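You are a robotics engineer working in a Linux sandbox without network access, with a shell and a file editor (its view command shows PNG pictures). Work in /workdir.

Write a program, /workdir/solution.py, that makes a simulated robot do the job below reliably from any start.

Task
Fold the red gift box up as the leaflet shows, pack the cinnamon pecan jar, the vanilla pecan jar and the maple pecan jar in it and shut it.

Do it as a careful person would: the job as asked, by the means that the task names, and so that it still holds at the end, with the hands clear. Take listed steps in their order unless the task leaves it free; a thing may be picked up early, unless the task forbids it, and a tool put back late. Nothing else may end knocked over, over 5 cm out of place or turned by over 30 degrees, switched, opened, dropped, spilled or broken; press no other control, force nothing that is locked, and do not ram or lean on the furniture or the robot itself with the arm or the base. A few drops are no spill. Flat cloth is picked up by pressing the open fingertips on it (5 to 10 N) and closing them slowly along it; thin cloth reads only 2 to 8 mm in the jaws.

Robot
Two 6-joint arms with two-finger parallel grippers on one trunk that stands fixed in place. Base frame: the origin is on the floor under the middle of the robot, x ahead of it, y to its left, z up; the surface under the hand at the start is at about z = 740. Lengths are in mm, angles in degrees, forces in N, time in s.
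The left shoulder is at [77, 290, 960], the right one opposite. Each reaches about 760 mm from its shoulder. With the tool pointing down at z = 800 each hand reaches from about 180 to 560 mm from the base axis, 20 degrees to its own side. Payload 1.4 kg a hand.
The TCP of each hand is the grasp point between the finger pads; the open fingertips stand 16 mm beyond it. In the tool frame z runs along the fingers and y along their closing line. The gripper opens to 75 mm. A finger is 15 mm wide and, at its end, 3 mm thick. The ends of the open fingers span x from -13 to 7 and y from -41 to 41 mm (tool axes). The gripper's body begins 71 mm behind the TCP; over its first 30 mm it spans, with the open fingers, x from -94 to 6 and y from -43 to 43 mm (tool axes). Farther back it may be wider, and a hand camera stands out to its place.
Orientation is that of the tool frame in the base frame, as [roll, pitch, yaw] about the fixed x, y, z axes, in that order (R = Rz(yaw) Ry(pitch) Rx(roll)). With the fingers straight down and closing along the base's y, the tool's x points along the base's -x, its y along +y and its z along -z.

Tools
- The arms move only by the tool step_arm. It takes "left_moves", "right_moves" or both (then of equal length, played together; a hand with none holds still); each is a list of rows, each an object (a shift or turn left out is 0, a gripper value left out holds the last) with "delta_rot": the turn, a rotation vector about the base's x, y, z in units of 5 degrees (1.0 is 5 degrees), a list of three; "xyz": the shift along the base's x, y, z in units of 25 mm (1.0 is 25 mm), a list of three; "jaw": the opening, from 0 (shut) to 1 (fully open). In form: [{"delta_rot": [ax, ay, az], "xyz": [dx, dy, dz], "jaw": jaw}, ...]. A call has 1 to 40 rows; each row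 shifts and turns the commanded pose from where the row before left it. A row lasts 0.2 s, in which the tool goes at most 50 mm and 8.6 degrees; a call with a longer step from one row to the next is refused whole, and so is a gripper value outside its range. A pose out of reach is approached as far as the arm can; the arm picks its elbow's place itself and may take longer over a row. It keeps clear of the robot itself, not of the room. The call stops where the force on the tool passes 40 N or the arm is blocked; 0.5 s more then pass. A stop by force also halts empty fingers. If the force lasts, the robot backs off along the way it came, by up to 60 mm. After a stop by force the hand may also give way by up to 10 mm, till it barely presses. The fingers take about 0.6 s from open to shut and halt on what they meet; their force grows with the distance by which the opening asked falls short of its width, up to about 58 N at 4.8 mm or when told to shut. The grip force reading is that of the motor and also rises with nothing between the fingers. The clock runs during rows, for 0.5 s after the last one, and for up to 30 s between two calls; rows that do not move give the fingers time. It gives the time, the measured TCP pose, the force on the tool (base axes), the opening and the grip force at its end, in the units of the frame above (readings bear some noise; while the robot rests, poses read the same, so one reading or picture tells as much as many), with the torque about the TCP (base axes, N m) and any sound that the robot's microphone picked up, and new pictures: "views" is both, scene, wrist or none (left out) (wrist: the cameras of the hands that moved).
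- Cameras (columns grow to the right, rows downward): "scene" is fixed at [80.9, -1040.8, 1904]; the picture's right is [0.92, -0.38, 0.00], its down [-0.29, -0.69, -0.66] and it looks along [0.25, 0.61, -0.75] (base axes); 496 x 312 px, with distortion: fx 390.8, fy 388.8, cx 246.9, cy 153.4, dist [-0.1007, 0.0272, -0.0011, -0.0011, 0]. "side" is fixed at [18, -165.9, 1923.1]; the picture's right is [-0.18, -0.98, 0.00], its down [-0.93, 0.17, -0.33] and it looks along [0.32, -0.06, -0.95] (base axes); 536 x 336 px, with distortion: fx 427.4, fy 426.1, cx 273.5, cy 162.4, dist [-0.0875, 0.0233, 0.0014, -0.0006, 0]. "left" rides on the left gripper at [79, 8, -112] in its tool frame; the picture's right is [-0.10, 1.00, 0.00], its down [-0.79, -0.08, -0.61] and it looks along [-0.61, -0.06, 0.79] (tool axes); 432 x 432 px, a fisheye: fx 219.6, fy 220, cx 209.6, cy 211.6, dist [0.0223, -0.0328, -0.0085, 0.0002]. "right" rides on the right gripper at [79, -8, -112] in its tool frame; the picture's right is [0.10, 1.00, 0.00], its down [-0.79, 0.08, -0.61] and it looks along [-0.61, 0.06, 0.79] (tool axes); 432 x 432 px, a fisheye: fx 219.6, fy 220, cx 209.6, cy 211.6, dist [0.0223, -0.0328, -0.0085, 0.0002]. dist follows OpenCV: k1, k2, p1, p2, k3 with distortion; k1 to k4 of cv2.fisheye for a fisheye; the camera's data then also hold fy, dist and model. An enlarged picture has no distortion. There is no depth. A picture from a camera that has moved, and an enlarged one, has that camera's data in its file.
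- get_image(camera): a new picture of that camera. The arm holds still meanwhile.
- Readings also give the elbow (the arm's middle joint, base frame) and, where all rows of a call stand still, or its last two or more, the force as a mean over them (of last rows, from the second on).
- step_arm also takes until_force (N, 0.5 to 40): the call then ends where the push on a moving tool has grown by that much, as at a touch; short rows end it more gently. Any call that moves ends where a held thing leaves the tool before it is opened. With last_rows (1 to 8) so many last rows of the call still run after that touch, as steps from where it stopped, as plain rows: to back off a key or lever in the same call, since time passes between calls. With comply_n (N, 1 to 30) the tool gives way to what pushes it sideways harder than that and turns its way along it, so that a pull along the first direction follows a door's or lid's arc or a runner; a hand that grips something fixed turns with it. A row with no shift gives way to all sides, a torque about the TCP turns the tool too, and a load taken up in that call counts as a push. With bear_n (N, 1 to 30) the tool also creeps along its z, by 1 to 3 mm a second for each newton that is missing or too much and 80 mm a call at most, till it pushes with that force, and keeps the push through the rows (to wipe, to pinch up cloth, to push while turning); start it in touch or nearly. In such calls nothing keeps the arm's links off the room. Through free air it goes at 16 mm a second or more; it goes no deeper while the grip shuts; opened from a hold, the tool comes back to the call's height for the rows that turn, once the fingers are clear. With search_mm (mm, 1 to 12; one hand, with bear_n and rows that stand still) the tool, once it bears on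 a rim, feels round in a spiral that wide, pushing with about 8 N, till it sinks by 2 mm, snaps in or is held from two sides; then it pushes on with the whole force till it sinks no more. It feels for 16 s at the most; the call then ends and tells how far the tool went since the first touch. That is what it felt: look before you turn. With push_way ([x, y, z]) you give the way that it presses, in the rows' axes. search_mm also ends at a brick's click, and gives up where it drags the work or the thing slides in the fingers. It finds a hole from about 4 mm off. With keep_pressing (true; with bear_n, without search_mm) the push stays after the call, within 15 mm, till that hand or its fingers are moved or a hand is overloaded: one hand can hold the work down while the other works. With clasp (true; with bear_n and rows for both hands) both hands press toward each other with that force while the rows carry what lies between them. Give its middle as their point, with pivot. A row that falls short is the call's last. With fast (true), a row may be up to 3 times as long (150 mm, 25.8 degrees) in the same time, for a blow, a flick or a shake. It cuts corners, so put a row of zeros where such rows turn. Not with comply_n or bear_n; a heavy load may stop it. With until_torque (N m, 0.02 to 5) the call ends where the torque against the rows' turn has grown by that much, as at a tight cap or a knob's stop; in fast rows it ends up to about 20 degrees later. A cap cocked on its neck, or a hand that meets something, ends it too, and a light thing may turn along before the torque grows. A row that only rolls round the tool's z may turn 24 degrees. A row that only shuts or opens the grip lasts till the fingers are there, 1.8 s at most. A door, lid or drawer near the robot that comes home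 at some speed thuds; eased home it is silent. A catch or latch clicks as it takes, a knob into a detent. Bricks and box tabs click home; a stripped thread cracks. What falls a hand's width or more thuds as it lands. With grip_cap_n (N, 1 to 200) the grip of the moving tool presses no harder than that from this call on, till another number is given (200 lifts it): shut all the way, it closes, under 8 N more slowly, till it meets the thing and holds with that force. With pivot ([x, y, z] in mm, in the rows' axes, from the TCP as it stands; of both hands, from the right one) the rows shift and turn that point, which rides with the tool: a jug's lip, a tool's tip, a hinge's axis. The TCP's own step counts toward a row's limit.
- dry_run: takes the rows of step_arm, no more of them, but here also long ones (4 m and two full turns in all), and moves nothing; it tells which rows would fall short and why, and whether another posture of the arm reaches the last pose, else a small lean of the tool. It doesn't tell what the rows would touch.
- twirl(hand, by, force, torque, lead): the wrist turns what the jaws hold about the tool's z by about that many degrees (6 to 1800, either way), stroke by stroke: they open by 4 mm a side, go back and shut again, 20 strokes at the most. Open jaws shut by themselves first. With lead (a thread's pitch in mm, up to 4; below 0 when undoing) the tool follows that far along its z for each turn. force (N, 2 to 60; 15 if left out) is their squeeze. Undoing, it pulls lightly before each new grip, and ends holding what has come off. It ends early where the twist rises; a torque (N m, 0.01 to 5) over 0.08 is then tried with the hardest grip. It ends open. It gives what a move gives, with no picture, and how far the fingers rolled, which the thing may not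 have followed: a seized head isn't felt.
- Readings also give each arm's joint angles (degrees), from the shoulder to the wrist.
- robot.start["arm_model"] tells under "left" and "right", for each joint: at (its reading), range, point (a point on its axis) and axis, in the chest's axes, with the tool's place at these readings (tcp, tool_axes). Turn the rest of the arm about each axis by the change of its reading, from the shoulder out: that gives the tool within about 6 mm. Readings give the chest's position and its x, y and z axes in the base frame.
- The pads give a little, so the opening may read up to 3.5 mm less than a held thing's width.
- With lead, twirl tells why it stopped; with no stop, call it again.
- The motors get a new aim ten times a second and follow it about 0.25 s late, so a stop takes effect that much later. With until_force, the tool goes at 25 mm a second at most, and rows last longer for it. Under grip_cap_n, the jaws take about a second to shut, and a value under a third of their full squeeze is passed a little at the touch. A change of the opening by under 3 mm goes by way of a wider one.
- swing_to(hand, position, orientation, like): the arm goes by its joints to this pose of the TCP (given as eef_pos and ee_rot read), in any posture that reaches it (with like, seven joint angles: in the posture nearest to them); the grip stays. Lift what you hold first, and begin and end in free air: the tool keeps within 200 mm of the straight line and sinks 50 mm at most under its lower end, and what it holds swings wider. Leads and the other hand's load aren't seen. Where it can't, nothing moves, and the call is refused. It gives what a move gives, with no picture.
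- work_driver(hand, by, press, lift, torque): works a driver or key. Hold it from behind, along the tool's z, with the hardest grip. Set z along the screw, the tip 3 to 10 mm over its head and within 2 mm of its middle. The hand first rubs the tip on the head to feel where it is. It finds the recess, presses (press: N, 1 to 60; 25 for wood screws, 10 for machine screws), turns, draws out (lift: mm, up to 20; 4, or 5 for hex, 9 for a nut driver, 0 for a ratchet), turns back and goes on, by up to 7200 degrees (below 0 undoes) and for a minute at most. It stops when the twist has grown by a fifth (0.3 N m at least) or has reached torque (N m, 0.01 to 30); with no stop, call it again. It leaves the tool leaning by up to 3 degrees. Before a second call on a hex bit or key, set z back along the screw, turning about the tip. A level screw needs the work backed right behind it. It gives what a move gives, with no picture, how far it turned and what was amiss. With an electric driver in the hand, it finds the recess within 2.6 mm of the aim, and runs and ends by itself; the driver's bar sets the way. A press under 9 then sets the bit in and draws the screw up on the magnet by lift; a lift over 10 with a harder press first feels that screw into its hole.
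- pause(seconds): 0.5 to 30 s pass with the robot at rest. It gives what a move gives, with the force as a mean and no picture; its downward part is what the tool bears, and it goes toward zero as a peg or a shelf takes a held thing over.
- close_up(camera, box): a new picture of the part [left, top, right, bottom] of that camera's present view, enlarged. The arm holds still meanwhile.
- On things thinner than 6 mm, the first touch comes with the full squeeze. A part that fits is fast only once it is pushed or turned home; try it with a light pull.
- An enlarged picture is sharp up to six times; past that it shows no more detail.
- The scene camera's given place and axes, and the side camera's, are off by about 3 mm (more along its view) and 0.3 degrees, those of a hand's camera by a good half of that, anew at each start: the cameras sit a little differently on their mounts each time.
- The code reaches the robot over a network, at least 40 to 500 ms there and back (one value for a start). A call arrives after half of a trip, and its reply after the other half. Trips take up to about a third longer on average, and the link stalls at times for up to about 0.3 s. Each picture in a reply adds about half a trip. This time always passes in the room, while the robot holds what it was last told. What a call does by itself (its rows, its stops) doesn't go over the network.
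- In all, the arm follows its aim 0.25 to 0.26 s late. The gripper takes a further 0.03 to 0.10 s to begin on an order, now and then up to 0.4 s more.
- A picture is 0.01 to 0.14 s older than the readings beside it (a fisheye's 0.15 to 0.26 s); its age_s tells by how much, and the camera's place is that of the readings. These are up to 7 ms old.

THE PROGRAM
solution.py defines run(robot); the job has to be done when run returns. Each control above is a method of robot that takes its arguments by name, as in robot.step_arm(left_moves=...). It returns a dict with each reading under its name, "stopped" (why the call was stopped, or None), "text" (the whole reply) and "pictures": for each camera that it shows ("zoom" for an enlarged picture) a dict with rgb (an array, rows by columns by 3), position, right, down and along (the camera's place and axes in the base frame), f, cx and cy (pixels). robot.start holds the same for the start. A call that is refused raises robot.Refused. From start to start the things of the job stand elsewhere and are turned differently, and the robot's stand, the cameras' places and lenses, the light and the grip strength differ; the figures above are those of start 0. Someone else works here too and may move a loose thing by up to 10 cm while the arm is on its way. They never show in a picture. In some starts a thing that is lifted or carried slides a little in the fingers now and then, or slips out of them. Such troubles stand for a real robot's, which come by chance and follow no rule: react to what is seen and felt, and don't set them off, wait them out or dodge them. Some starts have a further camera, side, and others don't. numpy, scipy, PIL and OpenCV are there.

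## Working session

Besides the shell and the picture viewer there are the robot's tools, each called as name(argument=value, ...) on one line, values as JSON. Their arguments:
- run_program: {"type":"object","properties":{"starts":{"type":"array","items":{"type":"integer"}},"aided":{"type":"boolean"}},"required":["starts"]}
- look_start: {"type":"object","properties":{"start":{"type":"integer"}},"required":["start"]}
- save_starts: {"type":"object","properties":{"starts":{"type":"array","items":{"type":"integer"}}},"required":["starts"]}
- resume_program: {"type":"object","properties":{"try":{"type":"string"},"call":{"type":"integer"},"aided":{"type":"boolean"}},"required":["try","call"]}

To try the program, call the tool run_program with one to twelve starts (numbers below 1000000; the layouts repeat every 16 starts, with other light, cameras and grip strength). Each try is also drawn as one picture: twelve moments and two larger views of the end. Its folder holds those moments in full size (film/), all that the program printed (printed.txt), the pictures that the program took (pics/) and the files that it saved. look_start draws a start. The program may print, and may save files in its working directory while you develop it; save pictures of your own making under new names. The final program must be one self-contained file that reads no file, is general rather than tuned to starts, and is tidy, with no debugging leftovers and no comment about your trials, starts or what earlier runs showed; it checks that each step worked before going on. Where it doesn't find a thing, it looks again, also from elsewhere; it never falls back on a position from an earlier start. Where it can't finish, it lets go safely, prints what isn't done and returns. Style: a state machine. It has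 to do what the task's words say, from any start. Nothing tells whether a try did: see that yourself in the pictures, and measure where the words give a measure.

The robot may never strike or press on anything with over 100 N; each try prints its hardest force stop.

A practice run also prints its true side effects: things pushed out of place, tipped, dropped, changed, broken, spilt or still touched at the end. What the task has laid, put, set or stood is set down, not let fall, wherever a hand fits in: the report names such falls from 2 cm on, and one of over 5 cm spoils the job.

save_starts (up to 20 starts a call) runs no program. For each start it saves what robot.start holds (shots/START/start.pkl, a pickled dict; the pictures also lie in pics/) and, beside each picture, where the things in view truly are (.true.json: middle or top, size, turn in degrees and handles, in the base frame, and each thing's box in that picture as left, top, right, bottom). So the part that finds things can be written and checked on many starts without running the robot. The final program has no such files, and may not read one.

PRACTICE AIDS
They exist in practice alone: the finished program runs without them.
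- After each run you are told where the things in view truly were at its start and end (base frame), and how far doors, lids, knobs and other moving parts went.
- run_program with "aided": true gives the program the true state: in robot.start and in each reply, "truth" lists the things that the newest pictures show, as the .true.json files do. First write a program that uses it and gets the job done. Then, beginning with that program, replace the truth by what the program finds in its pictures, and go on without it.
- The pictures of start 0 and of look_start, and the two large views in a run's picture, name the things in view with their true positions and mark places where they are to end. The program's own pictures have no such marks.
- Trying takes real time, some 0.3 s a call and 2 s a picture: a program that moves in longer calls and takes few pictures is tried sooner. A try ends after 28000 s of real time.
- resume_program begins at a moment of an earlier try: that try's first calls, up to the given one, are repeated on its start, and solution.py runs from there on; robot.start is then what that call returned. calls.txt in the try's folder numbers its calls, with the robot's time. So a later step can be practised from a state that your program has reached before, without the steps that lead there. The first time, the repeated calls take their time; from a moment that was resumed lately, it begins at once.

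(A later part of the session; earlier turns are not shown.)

```bash
cd /workdir; cat src/e_rig.py src/f_fold.py
```

```text
# ---------------------------------------------------------------- moving the hands

class Trouble(Exception):
    """A step cannot go on as planned."""


Goal = namedtuple('Goal', 'position axes jaw push')
TIP, PALM_EDGE = (0, 0, 16), (6, 0, -71)


def goal(place, hand, point, out=0, back=0, spin=0, jaw=0, on=TIP, push=ZERO):
    """Puts the tool's point `on` at a point of the place; all is mirrored for the right hand.

    The hand leans out to its own side and back toward the robot, and spins about its fingers.
    """
    mirror = vec(1, hand.side, 1)
    axes = place.axes @ rx(-hand.side * out) @ ry(-back) @ rz(hand.side * spin) @ DOWN
    return Goal(place.world(mirror * point) - axes @ (mirror * on), axes, jaw, place.axes @ (mirror * push))


FINGER_OUTLINE = np.array([(-30, 0.4, -11), (-10, 0.4, 12), (6.5, -0.1, 15.5), (6.5, 2.9, 15.5), (6.5, 8.4, -12)])


def find_mount(view, position, axes, opening):
    """How far a hand's camera sits off its given place, in its own axes, by where it sees the open fingers."""
    steps = np.linspace(-1, 1, 37)
    shifts = np.stack(np.meshgrid(5 * steps, 4 * steps, 8 * steps), -1).reshape(len(steps), -1, 3)
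    light, contrast = cv2.GaussianBlur(view.rgb.max(-1), (0, 0), 0.8), 0
    for side in (1, -1):
        outline = (FINGER_OUTLINE + (0, opening / 2, 0)) * (1, side, 1)
        corners = (position + outline @ axes.T - view.position) @ view.axes
        for start, end in zip(corners, corners[1:]):
            outward = side * unit(view.to_pixels(end) - view.to_pixels(start))[::-1] * (1, -1)
            for point in np.linspace(start, end, 7)[1:-1]:
                pixels = view.to_pixels(point - shifts)
                contrast = contrast + sample(light, pixels + outward) - sample(light, pixels - outward)
    return shifts.reshape(-1, 3)[contrast.argmax()]


class Hand:
    """One arm: where it reads, where it truly is and where it was last sent.

    The readings' error is modelled as six joint offsets, a shift and the sag of two wrist joints.
    """
    ERROR_MEAN = np.r_[np.zeros(9), 1, 1.5]
    ERROR_SPREAD = vec(1.5, 1.5, 1.5, 4, 4, 4, 15, 15, 15, 1.5, 1.5)
    JOINT_STIFFNESS = vec(250, 350, 330, 13, 12.5, 10) * 1000

    def __init__(self, name, start):
        self.name, self.tag, self.side = name, name[0].upper(), 1 if name == 'left' else -1
        self.arm = Arm(start['arm_model'][name], start['chest position'])
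        self.foot = self.arm.points[0, :2]
        self.errors, self.nudge = np.zeros(11), ZERO
        self.information = np.diag(self.ERROR_SPREAD ** -2.0)
        self.evidence = self.information @ self.ERROR_MEAN
        self.update(start)
        self.mount = find_mount(View(start['pictures'][name]), *self.reading, self.opening)
        self.command, self.bias = self.reading, np.zeros(6)
        self.goal = Goal(*self.pose(), self.opening, ZERO)

    def update(self, reply):
        roll, pitch, yaw = reply[self.name + '_ee_rot']
        self.reading = vec(*reply[self.name + '_eef_pos']), rz(yaw) @ ry(pitch) @ rx(roll)
        self.joints = vec(*reply[self.name + '_joint angles'])[Arm.JOINTS]
        self.force = vec(*reply[self.name + '_force'])
        self.opening = reply[self.name + '_opening']

    def wrist_load(self, joints):
        place, axes, points, ways = self.arm.forward(joints)
        weight_at = place + axes @ vec(-44, 0, -130)
        return 0.0069 * (ways[3:5] * np.cross(weight_at - points[3:5], -UP)).sum(1)

    def offsets(self, joints):
        return self.errors[:6] + np.r_[0, 0, 0, self.errors[9:] * self.wrist_load(joints), 0]

    def pose(self):
        """The tool's true place and axes."""
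        joints = self.arm.inverse(*self.reading, self.joints)[0]
        read, true = self.arm.forward(joints), self.arm.forward(joints + self.offsets(joints))
        position = self.reading[0] + true[0] - read[0] + self.errors[6:9] + self.nudge
        return position, true[1] @ read[1].T @ self.reading[1]

    def view(self, picture):
        """A picture of this hand's camera, from where the camera truly is."""
        view, (position, axes) = View(picture), self.pose()
        turn = axes @ self.reading[1].T
        lens = position + turn @ (view.position + view.axes @ self.mount - self.reading[0])
        return view.displaced(lens - view.position, turn_of(turn))

    def learn(self, believed, found, covariance):
        """Takes in that the camera stood at `found` rather than at `believed`."""
        position, turn = self.pose()[0], turn_of(found.axes @ believed.axes.T)
        seen = found.position + rotation(turn) @ (position - believed.position)
        place, _, points, ways = self.arm.forward(self.joints + self.offsets(self.joints))
        by_joint = np.vstack([np.radians(np.cross(ways, place - points).T), ways.T])
        slopes = np.c_[by_joint, np.eye(6)[:, :3], by_joint[:, 3:5] * self.wrist_load(self.joints)]
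        weighted = slopes.T @ np.linalg.inv(np.diag(vec(1, 1, 1, 0.25, 0.25, 0.25) ** 2) + covariance)
        self.information += weighted @ slopes
        self.evidence += weighted @ (np.r_[seen - position + self.nudge, turn] + slopes @ self.errors)
        self.errors = np.linalg.solve(self.information, self.evidence)
        self.nudge = self.nudge + seen - self.pose()[0]
        self.learnt = np.r_[seen - position, turn]  #dev

    def encode(self, target):
        """A goal as numbers that can be blended: place, lean, spin, opening and push."""
        lean = unit(np.cross(UP, -target.axes[:, 2])) * np.degrees(np.arccos(np.clip(-target.axes[2, 2], -1, 1)))
        upright = rotation(-lean) @ target.axes @ DOWN
        spin = wrap(np.degrees(np.arctan2(upright[1, 0], upright[0, 0])) + 40 * self.side) - 40 * self.side
        return np.r_[target.position, lean[:2], spin, target.jaw, target.push]

    def advance(self, code, joints):
        """Makes the encoded goal this hand's; gives the command's shift and turn, and the joints there."""
        self.goal = Goal(code[:3], rotation((*code[3:5], 0)) @ rz(code[5]) @ DOWN, code[6], code[7:])
        offsets, position = self.offsets(joints), self.goal.position - self.errors[6:9] - self.nudge
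        joints, miss = self.arm.inverse(position, self.goal.axes, joints + offsets, offsets)
        joints = joints - self.offsets(joints)
        place, axes, points, ways = self.arm.forward(joints)
        give = np.cross(ways, place + axes @ TIP - points) @ self.goal.push / self.JOINT_STIFFNESS
        place, axes = self.arm.forward(joints + np.degrees(give))[:2]
        before, self.command = self.command, (place + self.bias[:3], rotation(self.bias[3:]) @ axes)
        return self.command[0] - before[0], turn_of(self.command[1] @ before[1].T), joints, miss


Row = namedtuple('Row', 'leg moves goals')


class Rig:
    """Both hands, moved along paths of true poses, and what they know of the box."""

    def __init__(self, robot):
        self.robot = robot
        self.hands = self.left, self.right = [Hand(name, robot.start) for name in ('left', 'right')]
        self.fixed_cameras = [name for name in ('scene', 'side') if name in robot.start['pictures']]
        self.box = None
        self.clicks = 0

    def other(self, hand):
        return self.right if hand is self.left else self.left

    def plan(self, paths, step, turn):
        """Cuts the paths into rows; nothing is changed if one of them is out of reach."""
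        rows, joints = [], {hand: hand.joints for hand in paths}
        before = {hand: (hand.goal, hand.command) for hand in paths}
        for leg, targets in enumerate(zip(*paths.values())):
            starts = np.array([hand.encode(hand.goal) for hand in paths])
            spans = np.array([hand.encode(target) for hand, target in zip(paths, targets)]) - starts
            lengths = [np.linalg.norm(spans[:, k:k + 3], axis=1) / most for k, most in ((0, step), (3, turn), (7, 8))]
            for share in np.linspace(0, 1, max(int(np.max(lengths) + 0.99), 1) + 1)[1:]:
                changes = {}
                for hand, code in zip(paths, starts + share * spans):
                    *changes[hand], joints[hand], miss = hand.advance(code, joints[hand])
                    if miss > 12:
                        note('miss', hand.name, code, joints[hand])  #dev
                        for each in paths:
                            each.goal, each.command = before[each]
                        raise Trouble(f'the {hand.name} hand cannot reach')
                parts = 1 + int(max(max(np.linalg.norm(shift) / 49, np.linalg.norm(twist) / 8.5)
                                    for shift, twist in changes.values()))
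                moves = {hand: {'xyz': (shift / 25 / parts).tolist(), 'delta_rot': (twist / 5 / parts).tolist(),
                                'jaw': float(np.clip(hand.goal.jaw / 75, 0, 1))}
                         for hand, (shift, twist) in changes.items()}
                rows += [Row(leg, moves, {hand: (hand.goal, hand.command) for hand in paths})] * parts
        return rows

    def reaches(self, hand, path):
        """Whether the hand can go along the path without meeting the robot."""
        double = copy.copy(hand)
        try:
            moves = [row.moves[double] for row in self.plan({double: path}, 200, 45)]
            return 'short by' not in self.robot.dry_run(**{hand.name + '_moves': moves})['text']
        except (Trouble, self.robot.Refused):
            return False

    def go(self, paths, step=35, turn=8, resumes=4, **options):
        """Plays each hand's list of goals, the lists together."""
        legs = max(len(path) for path in paths.values())
        paths = {hand: list(path) + [path[-1]] * (legs - len(path)) for hand, path in paths.items()}
        rows = self.plan(paths, step, turn)
        for first in range(0, len(rows), 40):
            batch = rows[first:first + 40]
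            reply = self.robot.step_arm(
                **{hand.name + '_moves': [row.moves[hand] for row in batch] for hand in paths}, **options)
            self.take(reply)
            if not reply['stopped'] and 'out of reach' not in reply['text']:
                continue
            row = batch[min(int(re.search(r'row (\d+)', reply['text'] + ' row 1')[1]), len(batch)) - 1]
            let_slip = 'left the tool' in (reply['stopped'] or '')
            for hand in paths:
                hand.goal, hand.command = row.goals[hand]
                if reply['stopped']:
                    hand.command = hand.reading
                if not let_slip:
                    hand.goal, hand.bias = Goal(*hand.pose(), hand.goal.jaw, ZERO), np.zeros(6)
            if not (let_slip and resumes):
                raise Trouble(reply['stopped'] or 'out of reach')
            return self.go({hand: path[row.leg:] for hand, path in paths.items()}, step, turn, resumes - 1, **options)

    def take(self, reply):
        for hand in self.hands:
            hand.update(reply)
        self.clicks += sum(line.count('click') for line in reply['text'].split('\n') if 'heard' in line)

    def settle(self, hands):
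        """Takes up what the hands rest short of their goals."""
        for _ in range(3):
            paths = {}
            for hand in hands:
                position, axes = hand.pose()
                error = np.r_[hand.goal.position - position, turn_of(hand.goal.axes @ axes.T)]
                if np.abs(error[:3]).max() > 1 or np.abs(error[3:]).max() > 1.5:
                    hand.bias = hand.bias + 0.9 * np.clip(error, -15, 15)
                    paths[hand] = [hand.goal]
            if not paths:
                break
            self.go(paths)

    def shift(self, hands, by=ZERO, jaw=None, push=None, **options):
        self.go({hand: [Goal(hand.goal.position + by, hand.goal.axes, hand.goal.jaw if jaw is None else jaw,
                             hand.goal.push if push is None else push)] for hand in hands}, **options)

    def travel(self, goals, height):
        """Goes up, over at a height that clears the work, and down."""
        def raised(target):
            lack = TABLE + height - (target.position + target.axes @ TIP)[2]
            return target._replace(position=target.position + max(lack, 0) * UP, push=ZERO)

        self.go({hand: [raised(hand.goal), raised(target), target] for hand, target in goals.items()})

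    def land(self, hands, drop, force):
        """Sets the fingertips down by drop and presses with that force."""
        self.shift(hands, -drop * UP, step=6)
        self.shift(hands, push=-min(force, 16) * UP)
        for _ in range(6):
            off = [hand for hand in hands if abs(force - hand.force[2]) > 2.5]
            if not off:
                break
            self.go({hand: [hand.goal._replace(
                position=hand.goal.position + UP * np.clip((hand.force[2] + hand.goal.push[2]) / 2.2, -4, 5),
                push=-force * UP)] for hand in off})

    def view(self, hand):
        return hand.view(self.robot.get_image(camera=hand.name)['pictures'][hand.name])

    def fixed_views(self):
        return [View(self.robot.get_image(camera=name)['pictures'][name]) for name in self.fixed_cameras]

    def measure(self, hands, views, box, slide, loose=(), view_spread=(3, 1)):
        """Fits the box to the hands' views and corrects the hands by it. Gives None if it does not fit."""
        fit = fit_outline(views, box, spreads(box, slide, loose), [view_spread] * len(views))
        good = [hits > 30 and overlap([view], fit.box) > 0.55 for view, hits in zip(fit.views, fit.hits)]
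        for k in np.flatnonzero(good):
            hands[k].learn(views[k], fit.views[k], fit.covariances[k])
        seen(self, hands, views, box, fit, good, slide, loose)  #dev
        return fit.box if any(good) else None

    def aim(self, hands):
        """Brings the hands to their goals as their cameras show the box, which must not have moved."""
        if self.measure(hands, [self.view(hand) for hand in hands], self.box, 0, view_spread=(5, 2)) is None:
            raise Trouble('the box is not where it was')
        self.shift(hands)
        self.settle(hands)

    def approach(self, goals, height):
        self.travel(goals, height)
        self.aim(list(goals))

    def glance(self, hands, expected):
        """Measures the named creases, and where the box lies, from where the hands are."""
        views = [self.view(hand) for hand in hands]
        box = self.measure(hands, views, rough_angles(views, self.box.folded(expected), expected), 3, expected)
        if box is None:
            raise Trouble('the box is not where it was')
        self.box = box

    def watch(self, expected=None):
        """Raises both hands beside the box and measures where it lies and the named creases."""
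        expected = expected or {}
        stand = Place(np.clip(self.box.x, 340, 440), np.clip(self.box.y, -110, 110), 0)
        self.travel({hand: goal(stand, hand, (-10, 165, 225), 25, 12, -90, 75) for hand in self.hands}, 130)
        views = [self.view(hand) for hand in self.hands]
< truncated lines 281-313 >
...cost)


def plan_slide(table, box, target):
    """Poses that take the flat blank to the target past the things on the table."""
    span = target.pose - box.pose

    def route(shares, detour):
        via = box.pose + span * shares + vec(0, detour, 0)
        return np.r_[np.linspace(box.pose, via, 9), np.linspace(via, target.pose, 9)[1:]]

    def cost(poses):
        edges = np.array([Place(*pose).world(BLANK_EDGE)[:, :2] for pose in poses])
        length = np.linalg.norm(np.diff(edges, axis=0), axis=-1).mean(1).sum()
        near_robot = np.maximum(150 - edges[..., 0].min(1), 0).mean()
        return length + 2 * near_robot + np.sqrt((np.maximum(16 - table.clearance(edges), 0) ** 4).sum())

    return min((route(shares, detour) for shares in itertools.product((0.5, 0, 1), repeat=3)
                for detour in (0, -40, 40)), key=cost)


def slide_blank(rig, poses):
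    """Draws the blank along the poses with two fingertips, as far as it turns by 45 degrees."""
    poses = [pose for pose in poses if abs(pose[2] - poses[0][2]) <= 45]
    half_turn = (poses[-1][2] - poses[0][2]) / 2
    spread, out = (124, 0) if max(rig.box['outerL'], rig.box['outerR']) < 10 else (64, 8)
    paths = {}
    for hand in rig.hands:
        grip = vec(10, 0, 3) + rz(-rig.box.yaw - half_turn) @ vec(0, spread * hand.side, 0)
        spots = np.array([Place(*pose).world(grip) for pose in poses])
        leans = np.interp(np.linalg.norm(spots[:, :2] - hand.foot, axis=1), (475, 550), (0, 18))
        paths[hand] = [goal(Place(*spot[:2], 0), hand, 3 * UP, out + lean, 4 + lean)._replace(push=7 * way - 10 * UP)
                       for spot, lean, way in zip(spots, leans, unit(np.diff(spots, axis=0, prepend=spots[:1])))]
    rig.approach({hand: path[0]._replace(position=path[0].position + 15 * UP, push=ZERO)
                  for hand, path in paths.items()}, 110)
    rig.land(rig.hands, 15, 10)
    rig.go({hand: [target._replace(position=target.position + hand.goal.position - path[0].position) for target in path]
            for hand, path in paths.items()}, step=15)
    tell(rig, 'slid')  #dev
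    rig.shift(rig.hands, push=-10 * UP)
    rig.shift(rig.hands, 25 * UP, push=ZERO, step=10)
    rig.box = rig.box.moved(poses[-1])


def check_grip(hands, what):
    tell(hands, 'grip ' + what)  #dev
    if min(hand.opening for hand in hands) < 0.8:
        raise Trouble(f'the fingers missed the {what}')


class Hinge:
    """A crease that lies on the table and the panel on it, as one hand works on them."""

    def __init__(self, rig, hand, name, point, outward, length, width, aside=0):
        self.box, self.hand, self.name, self.length, self.width, self.aside = rig.box, hand, name, length, width, aside
        self.point, self.outward = vec(*point, HALF_CARD), vec(*outward, 0)
        self.angle = self.box[name]
        self.bite = min((length * cos_sin(self.angle)[1] - 7.5) / cos_sin(55)[1], 18)

    def along(self, angle):
        cos, sin = cos_sin(angle)
        return cos * self.outward + sin * UP

    def goal(self, offset, angle, jaw=0, across=0, push=ZERO):
        """The fingertips at an offset from the crease, the fingers in line with a panel at that angle.

        across picks a point between the fingertips, toward the inner one.
        """
        point = self.point + offset
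        if self.outward[0]:
            return goal(self.box, self.hand, point, self.aside, 90 - angle, -90, jaw, (0, across, 16), push)
        way = self.outward[1]
        return goal(self.box, self.hand, point, way * (90 - angle), self.aside, 0, jaw, (0, -way * across, 16), push)

    def held(self, angle, jaw=0, withdrawn=0):
        return self.goal((self.length - self.bite + withdrawn) * self.along(angle), angle, jaw)


def front_hinge(rig, aside):
    return Hinge(rig, rig.left if rig.box.y > 10 else rig.right, 'front', (-56.5, 40), (-1, 0), 65.2, 200, aside)


def ear_hinge(rig, hand, aside, crossed=False):
    """The back ear on that hand's side; crossed, the other hand works on it."""
    worker, way = (rig.other(hand), -1) if crossed else (hand, 1)
    return Hinge(rig, worker, 'back_ear' + hand.tag, (82, 100 * way), (0, way), 52, 60, aside)


def side_hinge(rig, hand):
    return Hinge(rig, hand, 'inner' + hand.tag, (0, 174), (0, 1), 64.2, 107)


def pry(rig, hinges, height):
    """Pinches flat panels between their edge and their crease and rocks them up a little."""
    hands, length = [hinge.hand for hinge in hinges], hinges[0].length
    wide = min(length + 11, 75)
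    rig.approach({hinge.hand: hinge.goal(hinge.outward * length / 2 + 10 * UP, 87.5, wide) for hinge in hinges}, height)
    above = {hand: hand.goal.position[2] for hand in hands}
    rig.land(hands, 10, 20)
    level = {hand: hand.goal.position[2] - above[hand] + 11.5 for hand in hands}
    note('level', list(level.values()))  #dev

    def play(steps, lift=0, **options):
        rig.go({hinge.hand: [hinge.goal((level[hinge.hand] + lift) * UP - hinge.outward * (gap - length) / 2, angle,
                                        gap if gap == wide else gap - 12, gap / 2, -press * UP)
                             for angle, gap, press in steps] for hinge in hinges}, **options)

    for low, top, press in ((87.5, 118, 20), (89, 120, 14), (89, 120, 12)):
        play([(low, wide, 0.7 * press)] * 2 + [(low, length, press)] * 5, grip_cap_n=12)
        play([(angle, length, press) for angle in (89, 91, 93, 96, top)], turn=4)
        tell(hands, 'rocked')  #dev
        play([(top, wide, 8)] * 2)
    play([(100, wide, 0)], lift=30, grip_cap_n=200)
    rig.glance(hands, {hinge.name: 14 for hinge in hinges})


def clamp(rig, hinges):
    """Takes slightly raised panels by their edges and brings them up to 55 degrees."""
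    ready, shut, lift = {}, {}, {}
    for hinge in hinges:
        def bitten(angle):
            return hinge.length * hinge.along(angle) - hinge.bite * hinge.along(55)

        tip = bitten(hinge.angle) - HALF_CARD * UP
        ready[hinge.hand] = hinge.goal(tip + hinge.outward * (5 + hinge.bite * cos_sin(55)[0]), 55, 30, -15)
        shut[hinge.hand] = [hinge.goal(tip, 55, jaw, -max(jaw, 20) / 2) for jaw in (30, 20, 20, 0)]
        lift[hinge.hand] = [hinge.goal(bitten(angle), 55, 0, -across)
                            for angle, across in np.linspace((hinge.angle, 6), (55, 0), 6)]
    rig.approach(ready, 65)
    rig.go(shut, step=6, grip_cap_n=200)
    rig.go(lift)
    check_grip(list(ready), 'panel')


def bend_up(rig, hinge, top=106):
    """Bends a clamped panel to that angle, follows it back and lets go."""
    rest = rest_angle(top) + 4
    rig.go({hinge.hand: [hinge.held(angle) for angle in arc(55, top)]})
    tell([hinge.hand], 'bent')  #dev
    rig.go({hinge.hand: [hinge.held(angle) for angle in arc(top, rest)]
            + [hinge.held(rest, 30)] * 3 + [hinge.held(rest, 30, hinge.bite + 15)]})
    rig.watch({hinge.name: rest - 5})


def push_over(rig, hinges, top, last_force=0):
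    """Presses standing panels over with the tips of the shut fingers, and lets them come back."""
    def touch(hinge, angle, load, gap=0):
        radius, normal = hinge.length - 11, hinge.along(angle + 90)
        force = crease_moment(hinge.width, angle) / radius + np.interp(angle, (125, 150), (0, last_force))
        offset = radius * hinge.along(angle) - 4.5 * normal - 3 * UP + gap * hinge.outward
        return hinge.goal(offset, 70, push=load * force * normal)

    rig.approach({hinge.hand: touch(hinge, hinge.angle, 0, 17) for hinge in hinges}, 85)
    rig.go({hinge.hand: [touch(hinge, angle, min(load, 1))
                         for angle, load in np.linspace((hinge.angle, 0), (top, 1.9), 26)] for hinge in hinges})
    tell(rig, 'over')  #dev
    rig.go({hinge.hand: [touch(hinge, angle, load, 10 * (1 - load) ** 3)
                         for angle, load in np.linspace((top, 0.8), (rest_angle(top), 0), 8)] for hinge in hinges})
    rig.shift([hinge.hand for hinge in hinges], 35 * UP)


def twist_front_ears(rig, place):
    """Takes both front ears, carries the blank by them to the place and bends them far in, one by one."""
    box = rig.box

    def grip(hand, angle, jaw=0, at=place, tilt=0, lift=0):
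        cos, sin = cos_sin(angle)
        point = vec(-56.5, 100, HALF_CARD + lift) + ry(box['front'] - 90) @ vec(36 * sin, 36 * cos, 38)
        return goal(at, hand, point, -tilt * cos, 90 - box['front'] + tilt * sin, min(90 - angle, 60), jaw)

    start = {hand: box['front_ear' + hand.tag] for hand in rig.hands}
    rig.approach({hand: grip(hand, start[hand], 60, box, lift=45) for hand in rig.hands}, 85)
    rig.shift(rig.hands, -45 * UP, step=20)
    rig.go({hand: [grip(hand, angle, jaw, box)
                   for angle, jaw in np.linspace((start[hand], 50), (max(start[hand], 30), 0), 6)]
            for hand in rig.hands}, grip_cap_n=200)
    check_grip(rig.hands, 'front ears')
    rig.go({hand: [grip(hand, angle, 0, box) for angle in arc(max(start[hand], 30), 72)]
            + [grip(hand, 72)] for hand in rig.hands})
    rig.box = box.moved(place.pose)
    rig.shift(rig.hands, jaw=8)
    rig.go({hand: [grip(hand, 72, jaw, tilt=17) for jaw in (8, 8, 0)] for hand in rig.hands})
    check_grip(rig.hands, 'front ears')
    for hand in rig.hands:
        rig.go({hand: [grip(hand, angle, tilt=17) for angle in arc(72, 163)]})
        rig.go({hand: [grip(hand, angle, tilt=17) for angle in arc(163, 85)]})
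    rig.shift(rig.hands, jaw=40)


def side_point(outer, curl, reach, proud=0):
    """The point of a side's inner wall at that reach from its crease, standing proud of its outer face."""
    def ray(angle):
        return vec(0, *cos_sin(angle))

    return (vec(0, 103.2, HALF_CARD) + 65 * ray(outer) + 6.9 * ray(outer + curl / 2)
            + reach * ray(outer + curl) + proud * ray(outer + curl - 90))


def bend_sides(rig, hinges):
    """Stands the clamped sides upright, follows them back and lets go."""
    def held(hinge, outer, curl, jaw=0, withdrawn=0):
        point = side_point(outer, curl, hinge.length - hinge.bite + withdrawn)
        return goal(hinge.box, hinge.hand, point, 90 - outer - curl, jaw=jaw)

    rig.go({hinge.hand: [held(hinge, outer, max(55 - outer, 4)) for outer in range(0, 90, 8)] for hinge in hinges})
    tell(rig, 'sides up')  #dev
    rig.go({hinge.hand: [held(hinge, outer, 8) for outer in range(80, 45, -8)]
            + [held(hinge, 48, 8, 30)] * 3 + [held(hinge, 48, 8, 30, 35)] for hinge in hinges})


def carry(rig, hands, place):
    """Takes the box, which the hands hold, to the place."""
    box = rig.box
    rig.go({hand: [hand.goal._replace(position=place.world(box.local(hand.goal.position)),
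                                      axes=place.axes @ box.axes.T @ hand.goal.axes)] for hand in hands}, 15, 4)
    rig.box = box.moved(place.pose)


def raise_back_wall(rig, place):
    """Stands the back wall up by its ears; ends at the place with the right hand holding the right ears."""
    left, right = rig.hands

    def ear(hand, wall, lean, jaw=0, withdrawn=0):
        point = vec(56.5, 100, 0) + ry(-wall) @ vec(40, 0, 28) + withdrawn * ry(-lean) @ UP
        return goal(rig.box, hand, point, back=lean, jaw=jaw)

    start = rig.box['back']
    rig.approach({right: ear(right, start, start + 15, 30, 40), left: ear(left, 55, 18, 30, 50)}, 125)
    rig.go({right: [ear(right, start, start, 30)]})
    rig.shift([right], jaw=0, grip_cap_n=200)
    check_grip([right], 'right back ear')
    rig.go({right: [ear(right, angle, angle) for angle in arc(start, 57)]})
    rig.go({left: [ear(left, 55, 18, 30)]})
    rig.shift([left], jaw=0, grip_cap_n=200)
    check_grip([left], 'left back ear')
    carry(rig, rig.hands, place)
    rig.go({right: [ear(right, 57, 57, 30)] * 3
            + [ear(right, 57, 45, 30, 70), goal(rig.box, right, (-20, 110, 140), 0, 30)]})
    rig.go({left: [ear(left, angle, angle - 37) for angle in arc(55, 89)]})

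    rig.go({right: [goal(rig.box, right, (-10, 110, 120), 0, 20, jaw=75)]})
    rig.box = rig.box.folded({'back': 89, **both(back_ear=90)})
    rig.glance(rig.hands, {})
    rig.travel({right: goal(rig.box, right, (4, 100, 22), 0, 35, jaw=24)}, 85)
    rig.settle([right])
    rig.shift([right], jaw=0, grip_cap_n=10)
    rig.shift([right], -8 * UP, push=-12 * UP, step=2)
    rig.shift([right], push=-4 * UP, grip_cap_n=200)
    check_grip([right], 'right ears')
    rig.shift([left], jaw=25)
    rig.shift([left], vec(-50, 0, 70))


def roll_side(rig, hand):
    """Stands a side up, rolls its inner wall over the ears and presses till the tabs click home."""
    box, clicks = rig.box, rig.clicks
    outer, curl = box['outer' + hand.tag], box['top' + hand.tag] + box['inner' + hand.tag]

    def touch(outer, curl, gap=0):
        lean = min(np.clip(105 - outer - curl, 30, 50), (180 - curl) / 2)
        point = side_point(outer, curl, 45, 1.5 + 3 * (outer + curl < 150)) + vec(20, gap, 0)
        if curl > 85:
            jaw = np.clip((104.2 - point[1]) / cos_sin(lean)[0], 9.5, 75)
        else:
            jaw = np.interp(outer + curl, (70, 140), (0, 60))
        return goal(box, hand, point, lean, 43, 0, jaw, (0, -jaw / 2, 16), -1.5 * (curl > 90) * UP)

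    def press(force):
        return goal(box, hand, (-38, 100, 68), 0, 47, 0, 9.5, PALM_EDGE, -0.7 * force * UP)

    rig.travel({hand: touch(outer, curl, gap=32)}, 135)
    rig.settle([hand])
    curls = np.interp(range(7), (0, 3, 6), (curl, min(curl + 15, max(curl, 70)), max(curl, 70)))
    rig.go({hand: [touch(*angles) for angles in zip(np.linspace(outer, 90, 7), curls)] + [touch(90, max(curl, 90))]})
    for start in (max(curl, 90), 150, 150):
        rig.go({hand: [touch(90, angle) for angle in arc(start, 180, step=7)]})
        for force in (16, 20, 24, 28, 32, 36):
            rig.go({hand: [press(force)]}, step=3)
            tell([hand], 'press %d clicks %d' % (force, rig.clicks - clicks), hand)  #dev
            if hand.force[2] > (19 if rig.clicks >= clicks + 2 else 32):
                break
        rig.go({hand: [press(4)]})
        if rig.clicks >= clicks + 2:
            return
    rig.go({hand: [touch(90, angle) for angle in arc(180, 90)] + [touch(50, 85, gap=32)]})
    raise Trouble('the tabs did not click home')


def wall_grip(box, hand, jaw, withdrawn=0):
    """The fingers astride a side wall near its front end."""
    return goal(box, hand, (-30 - withdrawn, 100, 54 + withdrawn), 0, 40, 0, jaw)


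def take_walls(rig, hands):
    rig.go({hand: [goal(rig.box, hand, (-80, 190, 160), 10, 20, -40, 36)] for hand in hands})
    rig.approach({hand: wall_grip(rig.box, hand, 36, 30) for hand in hands}, 100)
    rig.go({hand: [wall_grip(rig.box, hand, 36), wall_grip(rig.box, hand, 6)] for hand in hands}, grip_cap_n=200)


def leave_walls(rig, hands):
    rig.shift(hands, jaw=26, push=ZERO)
    rig.shift(hands, vec(-30, 0, 80))
    rig.go({hand: [goal(rig.box, hand, (-70, 170, 170), 10, 20, -40, 36)] for hand in hands})
```

```bash
cd /workdir; cat src/a_geometry.py src/b_box.py src/g_jars.py
```

```text
"""Folds the red gift box from its flat blank, packs the three pecan jars in it and shuts it.

The hand cameras match a model of the folding blank to the box's outline. That gives the box's
place, the angle of each crease and the true place of each hand. Card springs back, so every
crease is bent well past the angle at which it is to stay. Units: mm, degrees, N.
"""
import copy
import itertools
import re
from collections import Counter, namedtuple

import cv2
import numpy as np
from scipy.optimize import minimize


# ---------------------------------------------------------------- geometry

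def vec(*values):
    return np.array(values, float)


UP = vec(0, 0, 1)
ZERO = vec(0, 0, 0)
DOWN = np.diag([-1.0, 1.0, -1.0])
TABLE = 740.0


def rotation(turn):
    """The matrix of a rotation vector."""
    return cv2.Rodrigues(np.radians(np.asarray(turn, float)))[0]


def turn_of(matrix):
    """The rotation vector of a matrix."""
    axis = vec(matrix[2, 1] - matrix[1, 2], matrix[0, 2] - matrix[2, 0], matrix[1, 0] - matrix[0, 1])
    size = np.linalg.norm(axis) + 1e-12
    return axis / size * np.degrees(np.arctan2(size, np.trace(matrix) - 1))


def rx(angle):
    return rotation((angle, 0, 0))


def ry(angle):
    return rotation((0, angle, 0))


def rz(angle):
    return rotation((0, 0, angle))


def cos_sin(angle):
    return np.cos(np.radians(angle)), np.sin(np.radians(angle))


def unit(v):
    return v / (np.linalg.norm(v, axis=-1, keepdims=True) + 1e-12)


def wrap(angle):
    return (angle + 180) % 360 - 180


def arc(*angles, step=7.5):
    """Angles that lead through the given ones in small steps."""
    return [a for start, end in zip(angles, angles[1:])
            for a in np.linspace(start, end, int(abs(end - start) / step) + 2)[1:]]


class Arm:
    """The kinematics of one arm."""
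    JOINTS = [0, 1, 3, 4, 5, 6]

    def __init__(self, model, chest):
        self.home = np.array(model['at'])[self.JOINTS]
        self.range = np.array(model['range'])[self.JOINTS]
        self.points = np.array(model['point'])[self.JOINTS] + chest
        self.axes = unit(np.array(model['axis'], float)[self.JOINTS])
        self.tcp = np.array(model['tcp']) + chest
        u, _, vt = np.linalg.svd(np.array(model['tool_axes']).T)
        self.tool = u @ vt

    def forward(self, joints):
        """The tool's place and axes, and a point and the direction of each joint's axis."""
        turn, shift, points, axes = np.eye(3), ZERO, [], []
        for point, axis, angle in zip(self.points, self.axes, joints - self.home):
            points.append(turn @ point + shift)
            axes.append(turn @ axis)
            turn = turn @ rotation(axis * angle)
            shift = points[-1] - turn @ point
        return turn @ self.tcp + shift, turn @ self.tool, np.array(points), np.array(axes)

    def inverse(self, position, tool, joints, offsets=0):
        """Joint angles near the given ones for a pose, and by how much they miss it."""
        for _ in range(60):
            place, now, points, axes = self.forward(joints)
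            error = np.r_[position - place, 200 * np.radians(turn_of(tool @ now.T))]
            if np.linalg.norm(error) < 0.05:
                break
            jacobian = np.vstack([np.cross(axes, place - points).T, 200 * axes.T])
            step = np.degrees(np.linalg.solve(jacobian.T @ jacobian + 30 * np.eye(6), jacobian.T @ error))
            step *= min(1, 20 / (np.abs(step).max() + 1e-9))
            joints = np.clip(joints + step, self.range[:, 0] + offsets, self.range[:, 1] + offsets)
        return joints, np.linalg.norm(error)


# ---------------------------------------------------------------- the box

# Blank coordinates: the origin is the middle of the base, x runs toward the lid, y to the left.
Panel = namedtuple('Panel', 'parent hinge outward outline')
HALF_CARD = 1.5


def make_panels():
    def mirrored(half):
        return half + [(x, -y) for x, y in half[::-1]]

    panels = {
        'base': Panel(None, None, None, mirrored([(-56.5, 103.2), (56.5, 103.2)])),
        'front': Panel('base', (-56.5, 0), (-1, 0), mirrored(
            [(-56.5, 100.7), (-121.7, 100.7), (-121.7, 11), (-116.2, 9.5), (-112.2, 5.5), (-110.7, 0.5)])),
        'back': Panel('base', (56.5, 0), (1, 0), mirrored([(56.5, 100.7), (121.7, 100.7)])),
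        'lid': Panel('back', (121.7, 0), (1, 0), mirrored([(121.7, 92.5), (231.6, 92.5)])),
        'flap': Panel('lid', (231.6, 0), (1, 0), mirrored(
            [(231.6, 87.7), (266, 87.7), (275.2, 85.9), (283, 80.7), (288.2, 72.9), (290, 63.7)])),
    }
    ear = [(60, 100), (60, 148), (64, 152), (103.5, 152), (118, 127), (119.5, 100)]
    wing = [(124.5, 92), (125.5, 103), (129, 113), (135, 123), (144, 132), (171, 148), (205, 148), (224.5, 92)]
    outer = [(-56.5, 103.2), (-58, 109), (-58, 168.6), (58, 168.6), (58, 109), (56.5, 103.2)]
    for tag, side in (('L', 1), ('R', -1)):
        for name, parent, crease, outline in (
                ('outer', 'base', 103.2, outer),
                ('top', 'outer' + tag, 168.2, [(-53.7, 168.2), (-53.7, 175.1), (53.7, 175.1), (53.7, 168.2)]),
                ('inner', 'top' + tag, 175.1, [(-53.7, 175.1), (-51, 238.2), (51, 238.2), (53.7, 175.1)]),
                ('front_ear', 'front', 100, [(-x, y) for x, y in ear]),
                ('back_ear', 'back', 100, ear),
                ('wing', 'lid', 92, wing)):
            panels[name + tag] = Panel(parent, (0, side * crease), (0, side), [(x, side * y) for x, y in outline])
    return panels


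PANELS = make_panels()
CREASES = list(PANELS)[1:]


def both(**angles):
    """The same angles for the left and the right crease of each name."""
    return {name + tag: angle for name, angle in angles.items() for tag in 'LR'}


def rest_angle(bent):
    """The angle to which a crease springs back from that bend."""
    return 0.58 * (bent - 13)


def crease_moment(width, angle):
    """The moment in N mm that bends a fresh crease of that width to that angle."""
    return 0.02 * width * min(angle, 5.7 + 0.43 * angle)


def frames(angles):
    """Each panel's turn and shift from blank coordinates to box coordinates (z = 0 on the table)."""
    result = {'base': (np.eye(3), HALF_CARD * UP)}
    for name in CREASES:
        panel = PANELS[name]
        turn, shift = result[panel.parent]
        hinge = vec(*panel.hinge, 0)
        fold = rotation(vec(panel.outward[1], -panel.outward[0], 0) * angles.get(name, 0))
        result[name] = turn @ fold, shift + turn @ (hinge - fold @ hinge)
    return result


def panel_point(name, point, **angles):
    """A point of a panel in box coordinates, with the creases at those angles."""
    turn, shift = frames(angles)[name]
    return turn @ vec(*point) + shift


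class Place:
    """A place and heading on the table."""

    def __init__(self, x, y, yaw):
        self.x, self.y, self.yaw = x, y, yaw
        self.pose = vec(x, y, yaw)
        self.axes = rz(yaw)
        self.origin = vec(x, y, TABLE)

    def world(self, points):
        return np.asarray(points, float) @ self.axes.T + self.origin

    def local(self, points):
        return (np.asarray(points, float) - self.origin) @ self.axes


class Box(Place):
    """Where the box lies and how far each crease is folded."""

    def __init__(self, x, y, yaw, angles=None):
        super().__init__(x, y, yaw)
        self.angles = {**dict.fromkeys(CREASES, 0.0), **(angles or {})}

    def __getitem__(self, crease):
        return self.angles[crease]

    def least(self, name):
        return min(self[name + 'L'], self[name + 'R'])

    def moved(self, pose):
        return Box(*pose, self.angles)

    def folded(self, angles):
        return Box(*self.pose, {**self.angles, **angles})

    def panel_poses(self):
        turns, shifts = zip(*frames(self.angles).values())
        return self.axes @ np.array(turns), self.world(shifts)


def on_panels(poses, panels, points):
    """Blank points, each of its own panel, in the base frame."""
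    return np.einsum('nij,nj->ni', poses[0][panels], points) + poses[1][panels]


def sample_outlines(gap=5.0):
    """Points round every panel, with the panel's number and the outward normal."""
    numbers, points, normals = [], [], []
    for number, panel in enumerate(PANELS.values()):
        corners = np.array(panel.outline, float)
        sense = np.sign(cv2.contourArea(corners.astype('f4'), True))
        for start, end in zip(corners, np.roll(corners, -1, 0)):
            count = int(round(np.linalg.norm(end - start) / gap))
            along = unit(end - start)
            for share in (np.arange(count) + 0.5) / max(count, 1):
                numbers.append(number)
                points.append([*(start + share * (end - start)), 0])
                normals.append([sense * along[1], -sense * along[0], 0])
    return np.array(numbers), np.array(points), np.array(normals)


def draw_panels():
    masks = np.zeros((len(PANELS), 900, 1000), np.uint8)
    for mask, panel in zip(masks, PANELS.values()):
        cv2.fillPoly(mask, [np.round((np.array(panel.outline) + MASK_ORIGIN)[:, ::-1] * 2).astype('i4')], 1)
    return masks.astype(bool)


EDGE_PANEL, EDGE_POINT, EDGE_NORMAL = sample_outlines()
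EDGE_SPLITS = np.flatnonzero(np.diff(EDGE_PANEL)) + 1
MASK_ORIGIN = vec(140, 250)
PANEL_MASKS = draw_panels()


def meets_card(box, eye, rays):
    """Which of the rays from the eye meet a panel."""
    met = np.zeros(len(rays), bool)
    for mask, turn, shift in zip(PANEL_MASKS, *box.panel_poses()):
        start, ways = (eye - shift) @ turn, rays @ turn
        reach = (np.sign(start[2]) * HALF_CARD - start[2]) / (ways[:, 2] + 1e-12)
        spots = (start[:2] + reach[:, None] * ways[:, :2] + MASK_ORIGIN) * 2
        rows, columns = np.clip(np.round(spots), 0, np.array(mask.shape) - 1).astype(int).T
        met |= (reach > 0) & mask[rows, columns]
    return met


# ---------------------------------------------------------------- handling the jars

GRASP_HEIGHT, PACK_LEAN = 27, 28
SLOTS = (-56, 0, 56)
Grasp = namedtuple('Grasp', 'hand place lean')


def jar_goal(grasp, height, jaw):
    return goal(grasp.place, grasp.hand, height * UP, 0, grasp.lean, 0, jaw, ZERO)


def plan_grasp(rig, hand, spot, lean, table, others):
    """The heading from which the hand best takes or sets down a jar at that spot, or None."""
    options, joints = [], hand.arm.home
    for heading in range(10, -111, -10):
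        grasp = Grasp(hand, Place(*spot, hand.side * heading), lean)
        misses, slack = [], []
        for height in (90, GRASP_HEIGHT):
            joints, miss = hand.arm.inverse(*jar_goal(grasp, height, 75)[:2], joints)
            misses.append(miss)
            slack.append(np.abs(hand.arm.range - joints[:, None]).min())
        target = jar_goal(grasp, GRASP_HEIGHT, 75)
        camera = target.position + target.axes @ vec(104, 0, -140)
        camera_free = camera[2] > TABLE + 60 or table.clearance(camera[:2], others) > 35
        if max(misses) < 1 and min(slack) > 5 and camera_free:
            fingers = grasp.place.world([(x, y, 0) for x in (-20, 15) for y in (-45, 45)])[:, :2]
            bearing = np.degrees(np.arctan2(*(spot - hand.foot)[::-1]))
            room = min(table.clearance(fingers, others).min(), 25)
            options.append((room + 0.3 * min(*slack, 25) - 0.08 * abs(heading + 20 - hand.side * bearing), grasp))
    return next((grasp for _, grasp in sorted(options, key=lambda option: -option[0])
                 if rig.reaches(hand, [jar_goal(grasp, height, 75) for height in (110, GRASP_HEIGHT - 8)])), None)


def in_the_way(spots, poses):
    """Which jar spots the sliding blank, the folding hands or the standing lid would need."""
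    work = Place(*poses[-1])
    swept = np.concatenate([Place(*pose).world(BLANK_EDGE)[:, :2] for pose in [*poses[::2], poses[-1]]])
    brushed = np.array([np.linalg.norm(swept - spot, axis=1).min() < JAR_RADIUS + 20 for spot in spots])
    x, y = np.transpose(spots)
    beside = (abs(x - ear_place(work).x - 12) < 112) & (abs(y - work.y) < 350)
    return brushed | beside | (abs(y) < 225) | (abs(y - work.y) < 200)


def plan_parking(rig, hand, spot, table, others, poses):
    """How to take a jar and where to put it so that it is out of the way and can be packed from there."""
    spots = table.spots[::5, ::5][table.inland[::5, ::5] > JAR_RADIUS + 20]
    spots = spots[(hand.side * spots[:, 1] > 0) & (table.clearance(spots, others) > JAR_RADIUS + 35)]
    for margin in ((0, 0), (-12, 0), (12, 0), (0, -12 * hand.side)):
        spots = spots[~in_the_way(spots + margin, poses)]
    reach = np.linalg.norm(spots - hand.foot, axis=1)
    costs = (np.linalg.norm(spots - spot, axis=1) + 3 * np.maximum(abs(reach - 400) - 130, 0)
             + 4 * np.maximum(95 - table.clearance(spots, others), 0))
    for lean in (PACK_LEAN, 14, 0, 38, -14, 45, 49):
        take = plan_grasp(rig, hand, spot, lean, table, others)
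        for target in spots[np.argsort(costs)][:12] if take else ():
            put = plan_grasp(rig, hand, target, lean, table, others)
            if put and plan_grasp(rig, hand, target, PACK_LEAN, table, others):
                return take, put
    raise Trouble('there is no room to put a jar aside')


def check_jar(hand):
    tell([hand], 'jar')  #dev
    if hand.opening < 36:
        raise Trouble('the jar is not in the fingers')


def gate(box, hand, jaw):
    """The point beside the box by which a hand passes the standing lid."""
    return goal(box, hand, (-20, 255, 105), PACK_LEAN, 0, -90, jaw, ZERO)


def take_jar(rig, jar, grasp):
    """Comes down on the jar, looking for it on the way, and takes it."""
    hand, higher = grasp.hand, 2.3 * max(grasp.lean - PACK_LEAN, 0)
    rig.travel({hand: jar_goal(grasp, 95 + higher, 75)}, 90)
    for tolerance, height in ((25, 75 + higher), (7, 66)):
        rig.settle([hand])
        spot, view = grasp.place.pose[:2], rig.view(hand)
        lids = [lid for lid in find_lids(view, spot - 60, spot + 60, cell=1.0)
                if np.linalg.norm(lid.spot - spot) < tolerance]
        seen_jar(rig, jar, view, spot, lids)  #dev
        if not lids:
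            raise Trouble(f'the {jar} jar is not where it was')
        grasp = grasp._replace(place=Place(*max(lids, key=lambda lid: lid.score).spot, grasp.place.yaw))
        rig.go({hand: [jar_goal(grasp, height, 75)]}, step=20)
    rig.go({hand: [jar_goal(grasp, GRASP_HEIGHT, 75)]}, step=10)
    rig.settle([hand])
    rig.go({hand: [jar_goal(grasp, GRASP_HEIGHT, 0)]}, grip_cap_n=30)
    check_jar(hand)
    return grasp


def carry_jar(rig, hand, path):
    for target in path:
        rig.go({hand: [target]})
        check_jar(hand)


def set_jar_down(rig, hand, target, lift):
    rig.go({hand: [target]}, step=12)
    check_jar(hand)
    rig.shift([hand], jaw=58, grip_cap_n=200)
    rig.shift([hand], lift * UP, step=20)


def park_jar(rig, jar, take, put, table, others):
    take = take_jar(rig, jar, take)
    free_way = table.clearance(np.linspace(take.place.pose[:2], put.place.pose[:2], 20), others).min() > 55
    height = GRASP_HEIGHT + (16 if free_way else 58)
    carry_jar(rig, take.hand, [jar_goal(take, height, 0), jar_goal(put, height, 0)])
    rig.settle([take.hand])
    set_jar_down(rig, take.hand, jar_goal(put, GRASP_HEIGHT - 2, 0), 70)


def pack_jar(rig, jar, grasp, slot):
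    box, hand = rig.box, grasp.hand

    def over_slot(height):
        return goal(rig.box, hand, (2, hand.side * slot, height), PACK_LEAN, 0, -90, 0, ZERO)

    rig.go({hand: [gate(box, hand, 75)]})
    grasp = take_jar(rig, jar, grasp)
    carry_jar(rig, hand, [jar_goal(grasp, 90, 0), gate(box, hand, 0), over_slot(105)])
    rig.aim([hand])
    set_jar_down(rig, hand, over_slot(GRASP_HEIGHT + 1), 82)
```

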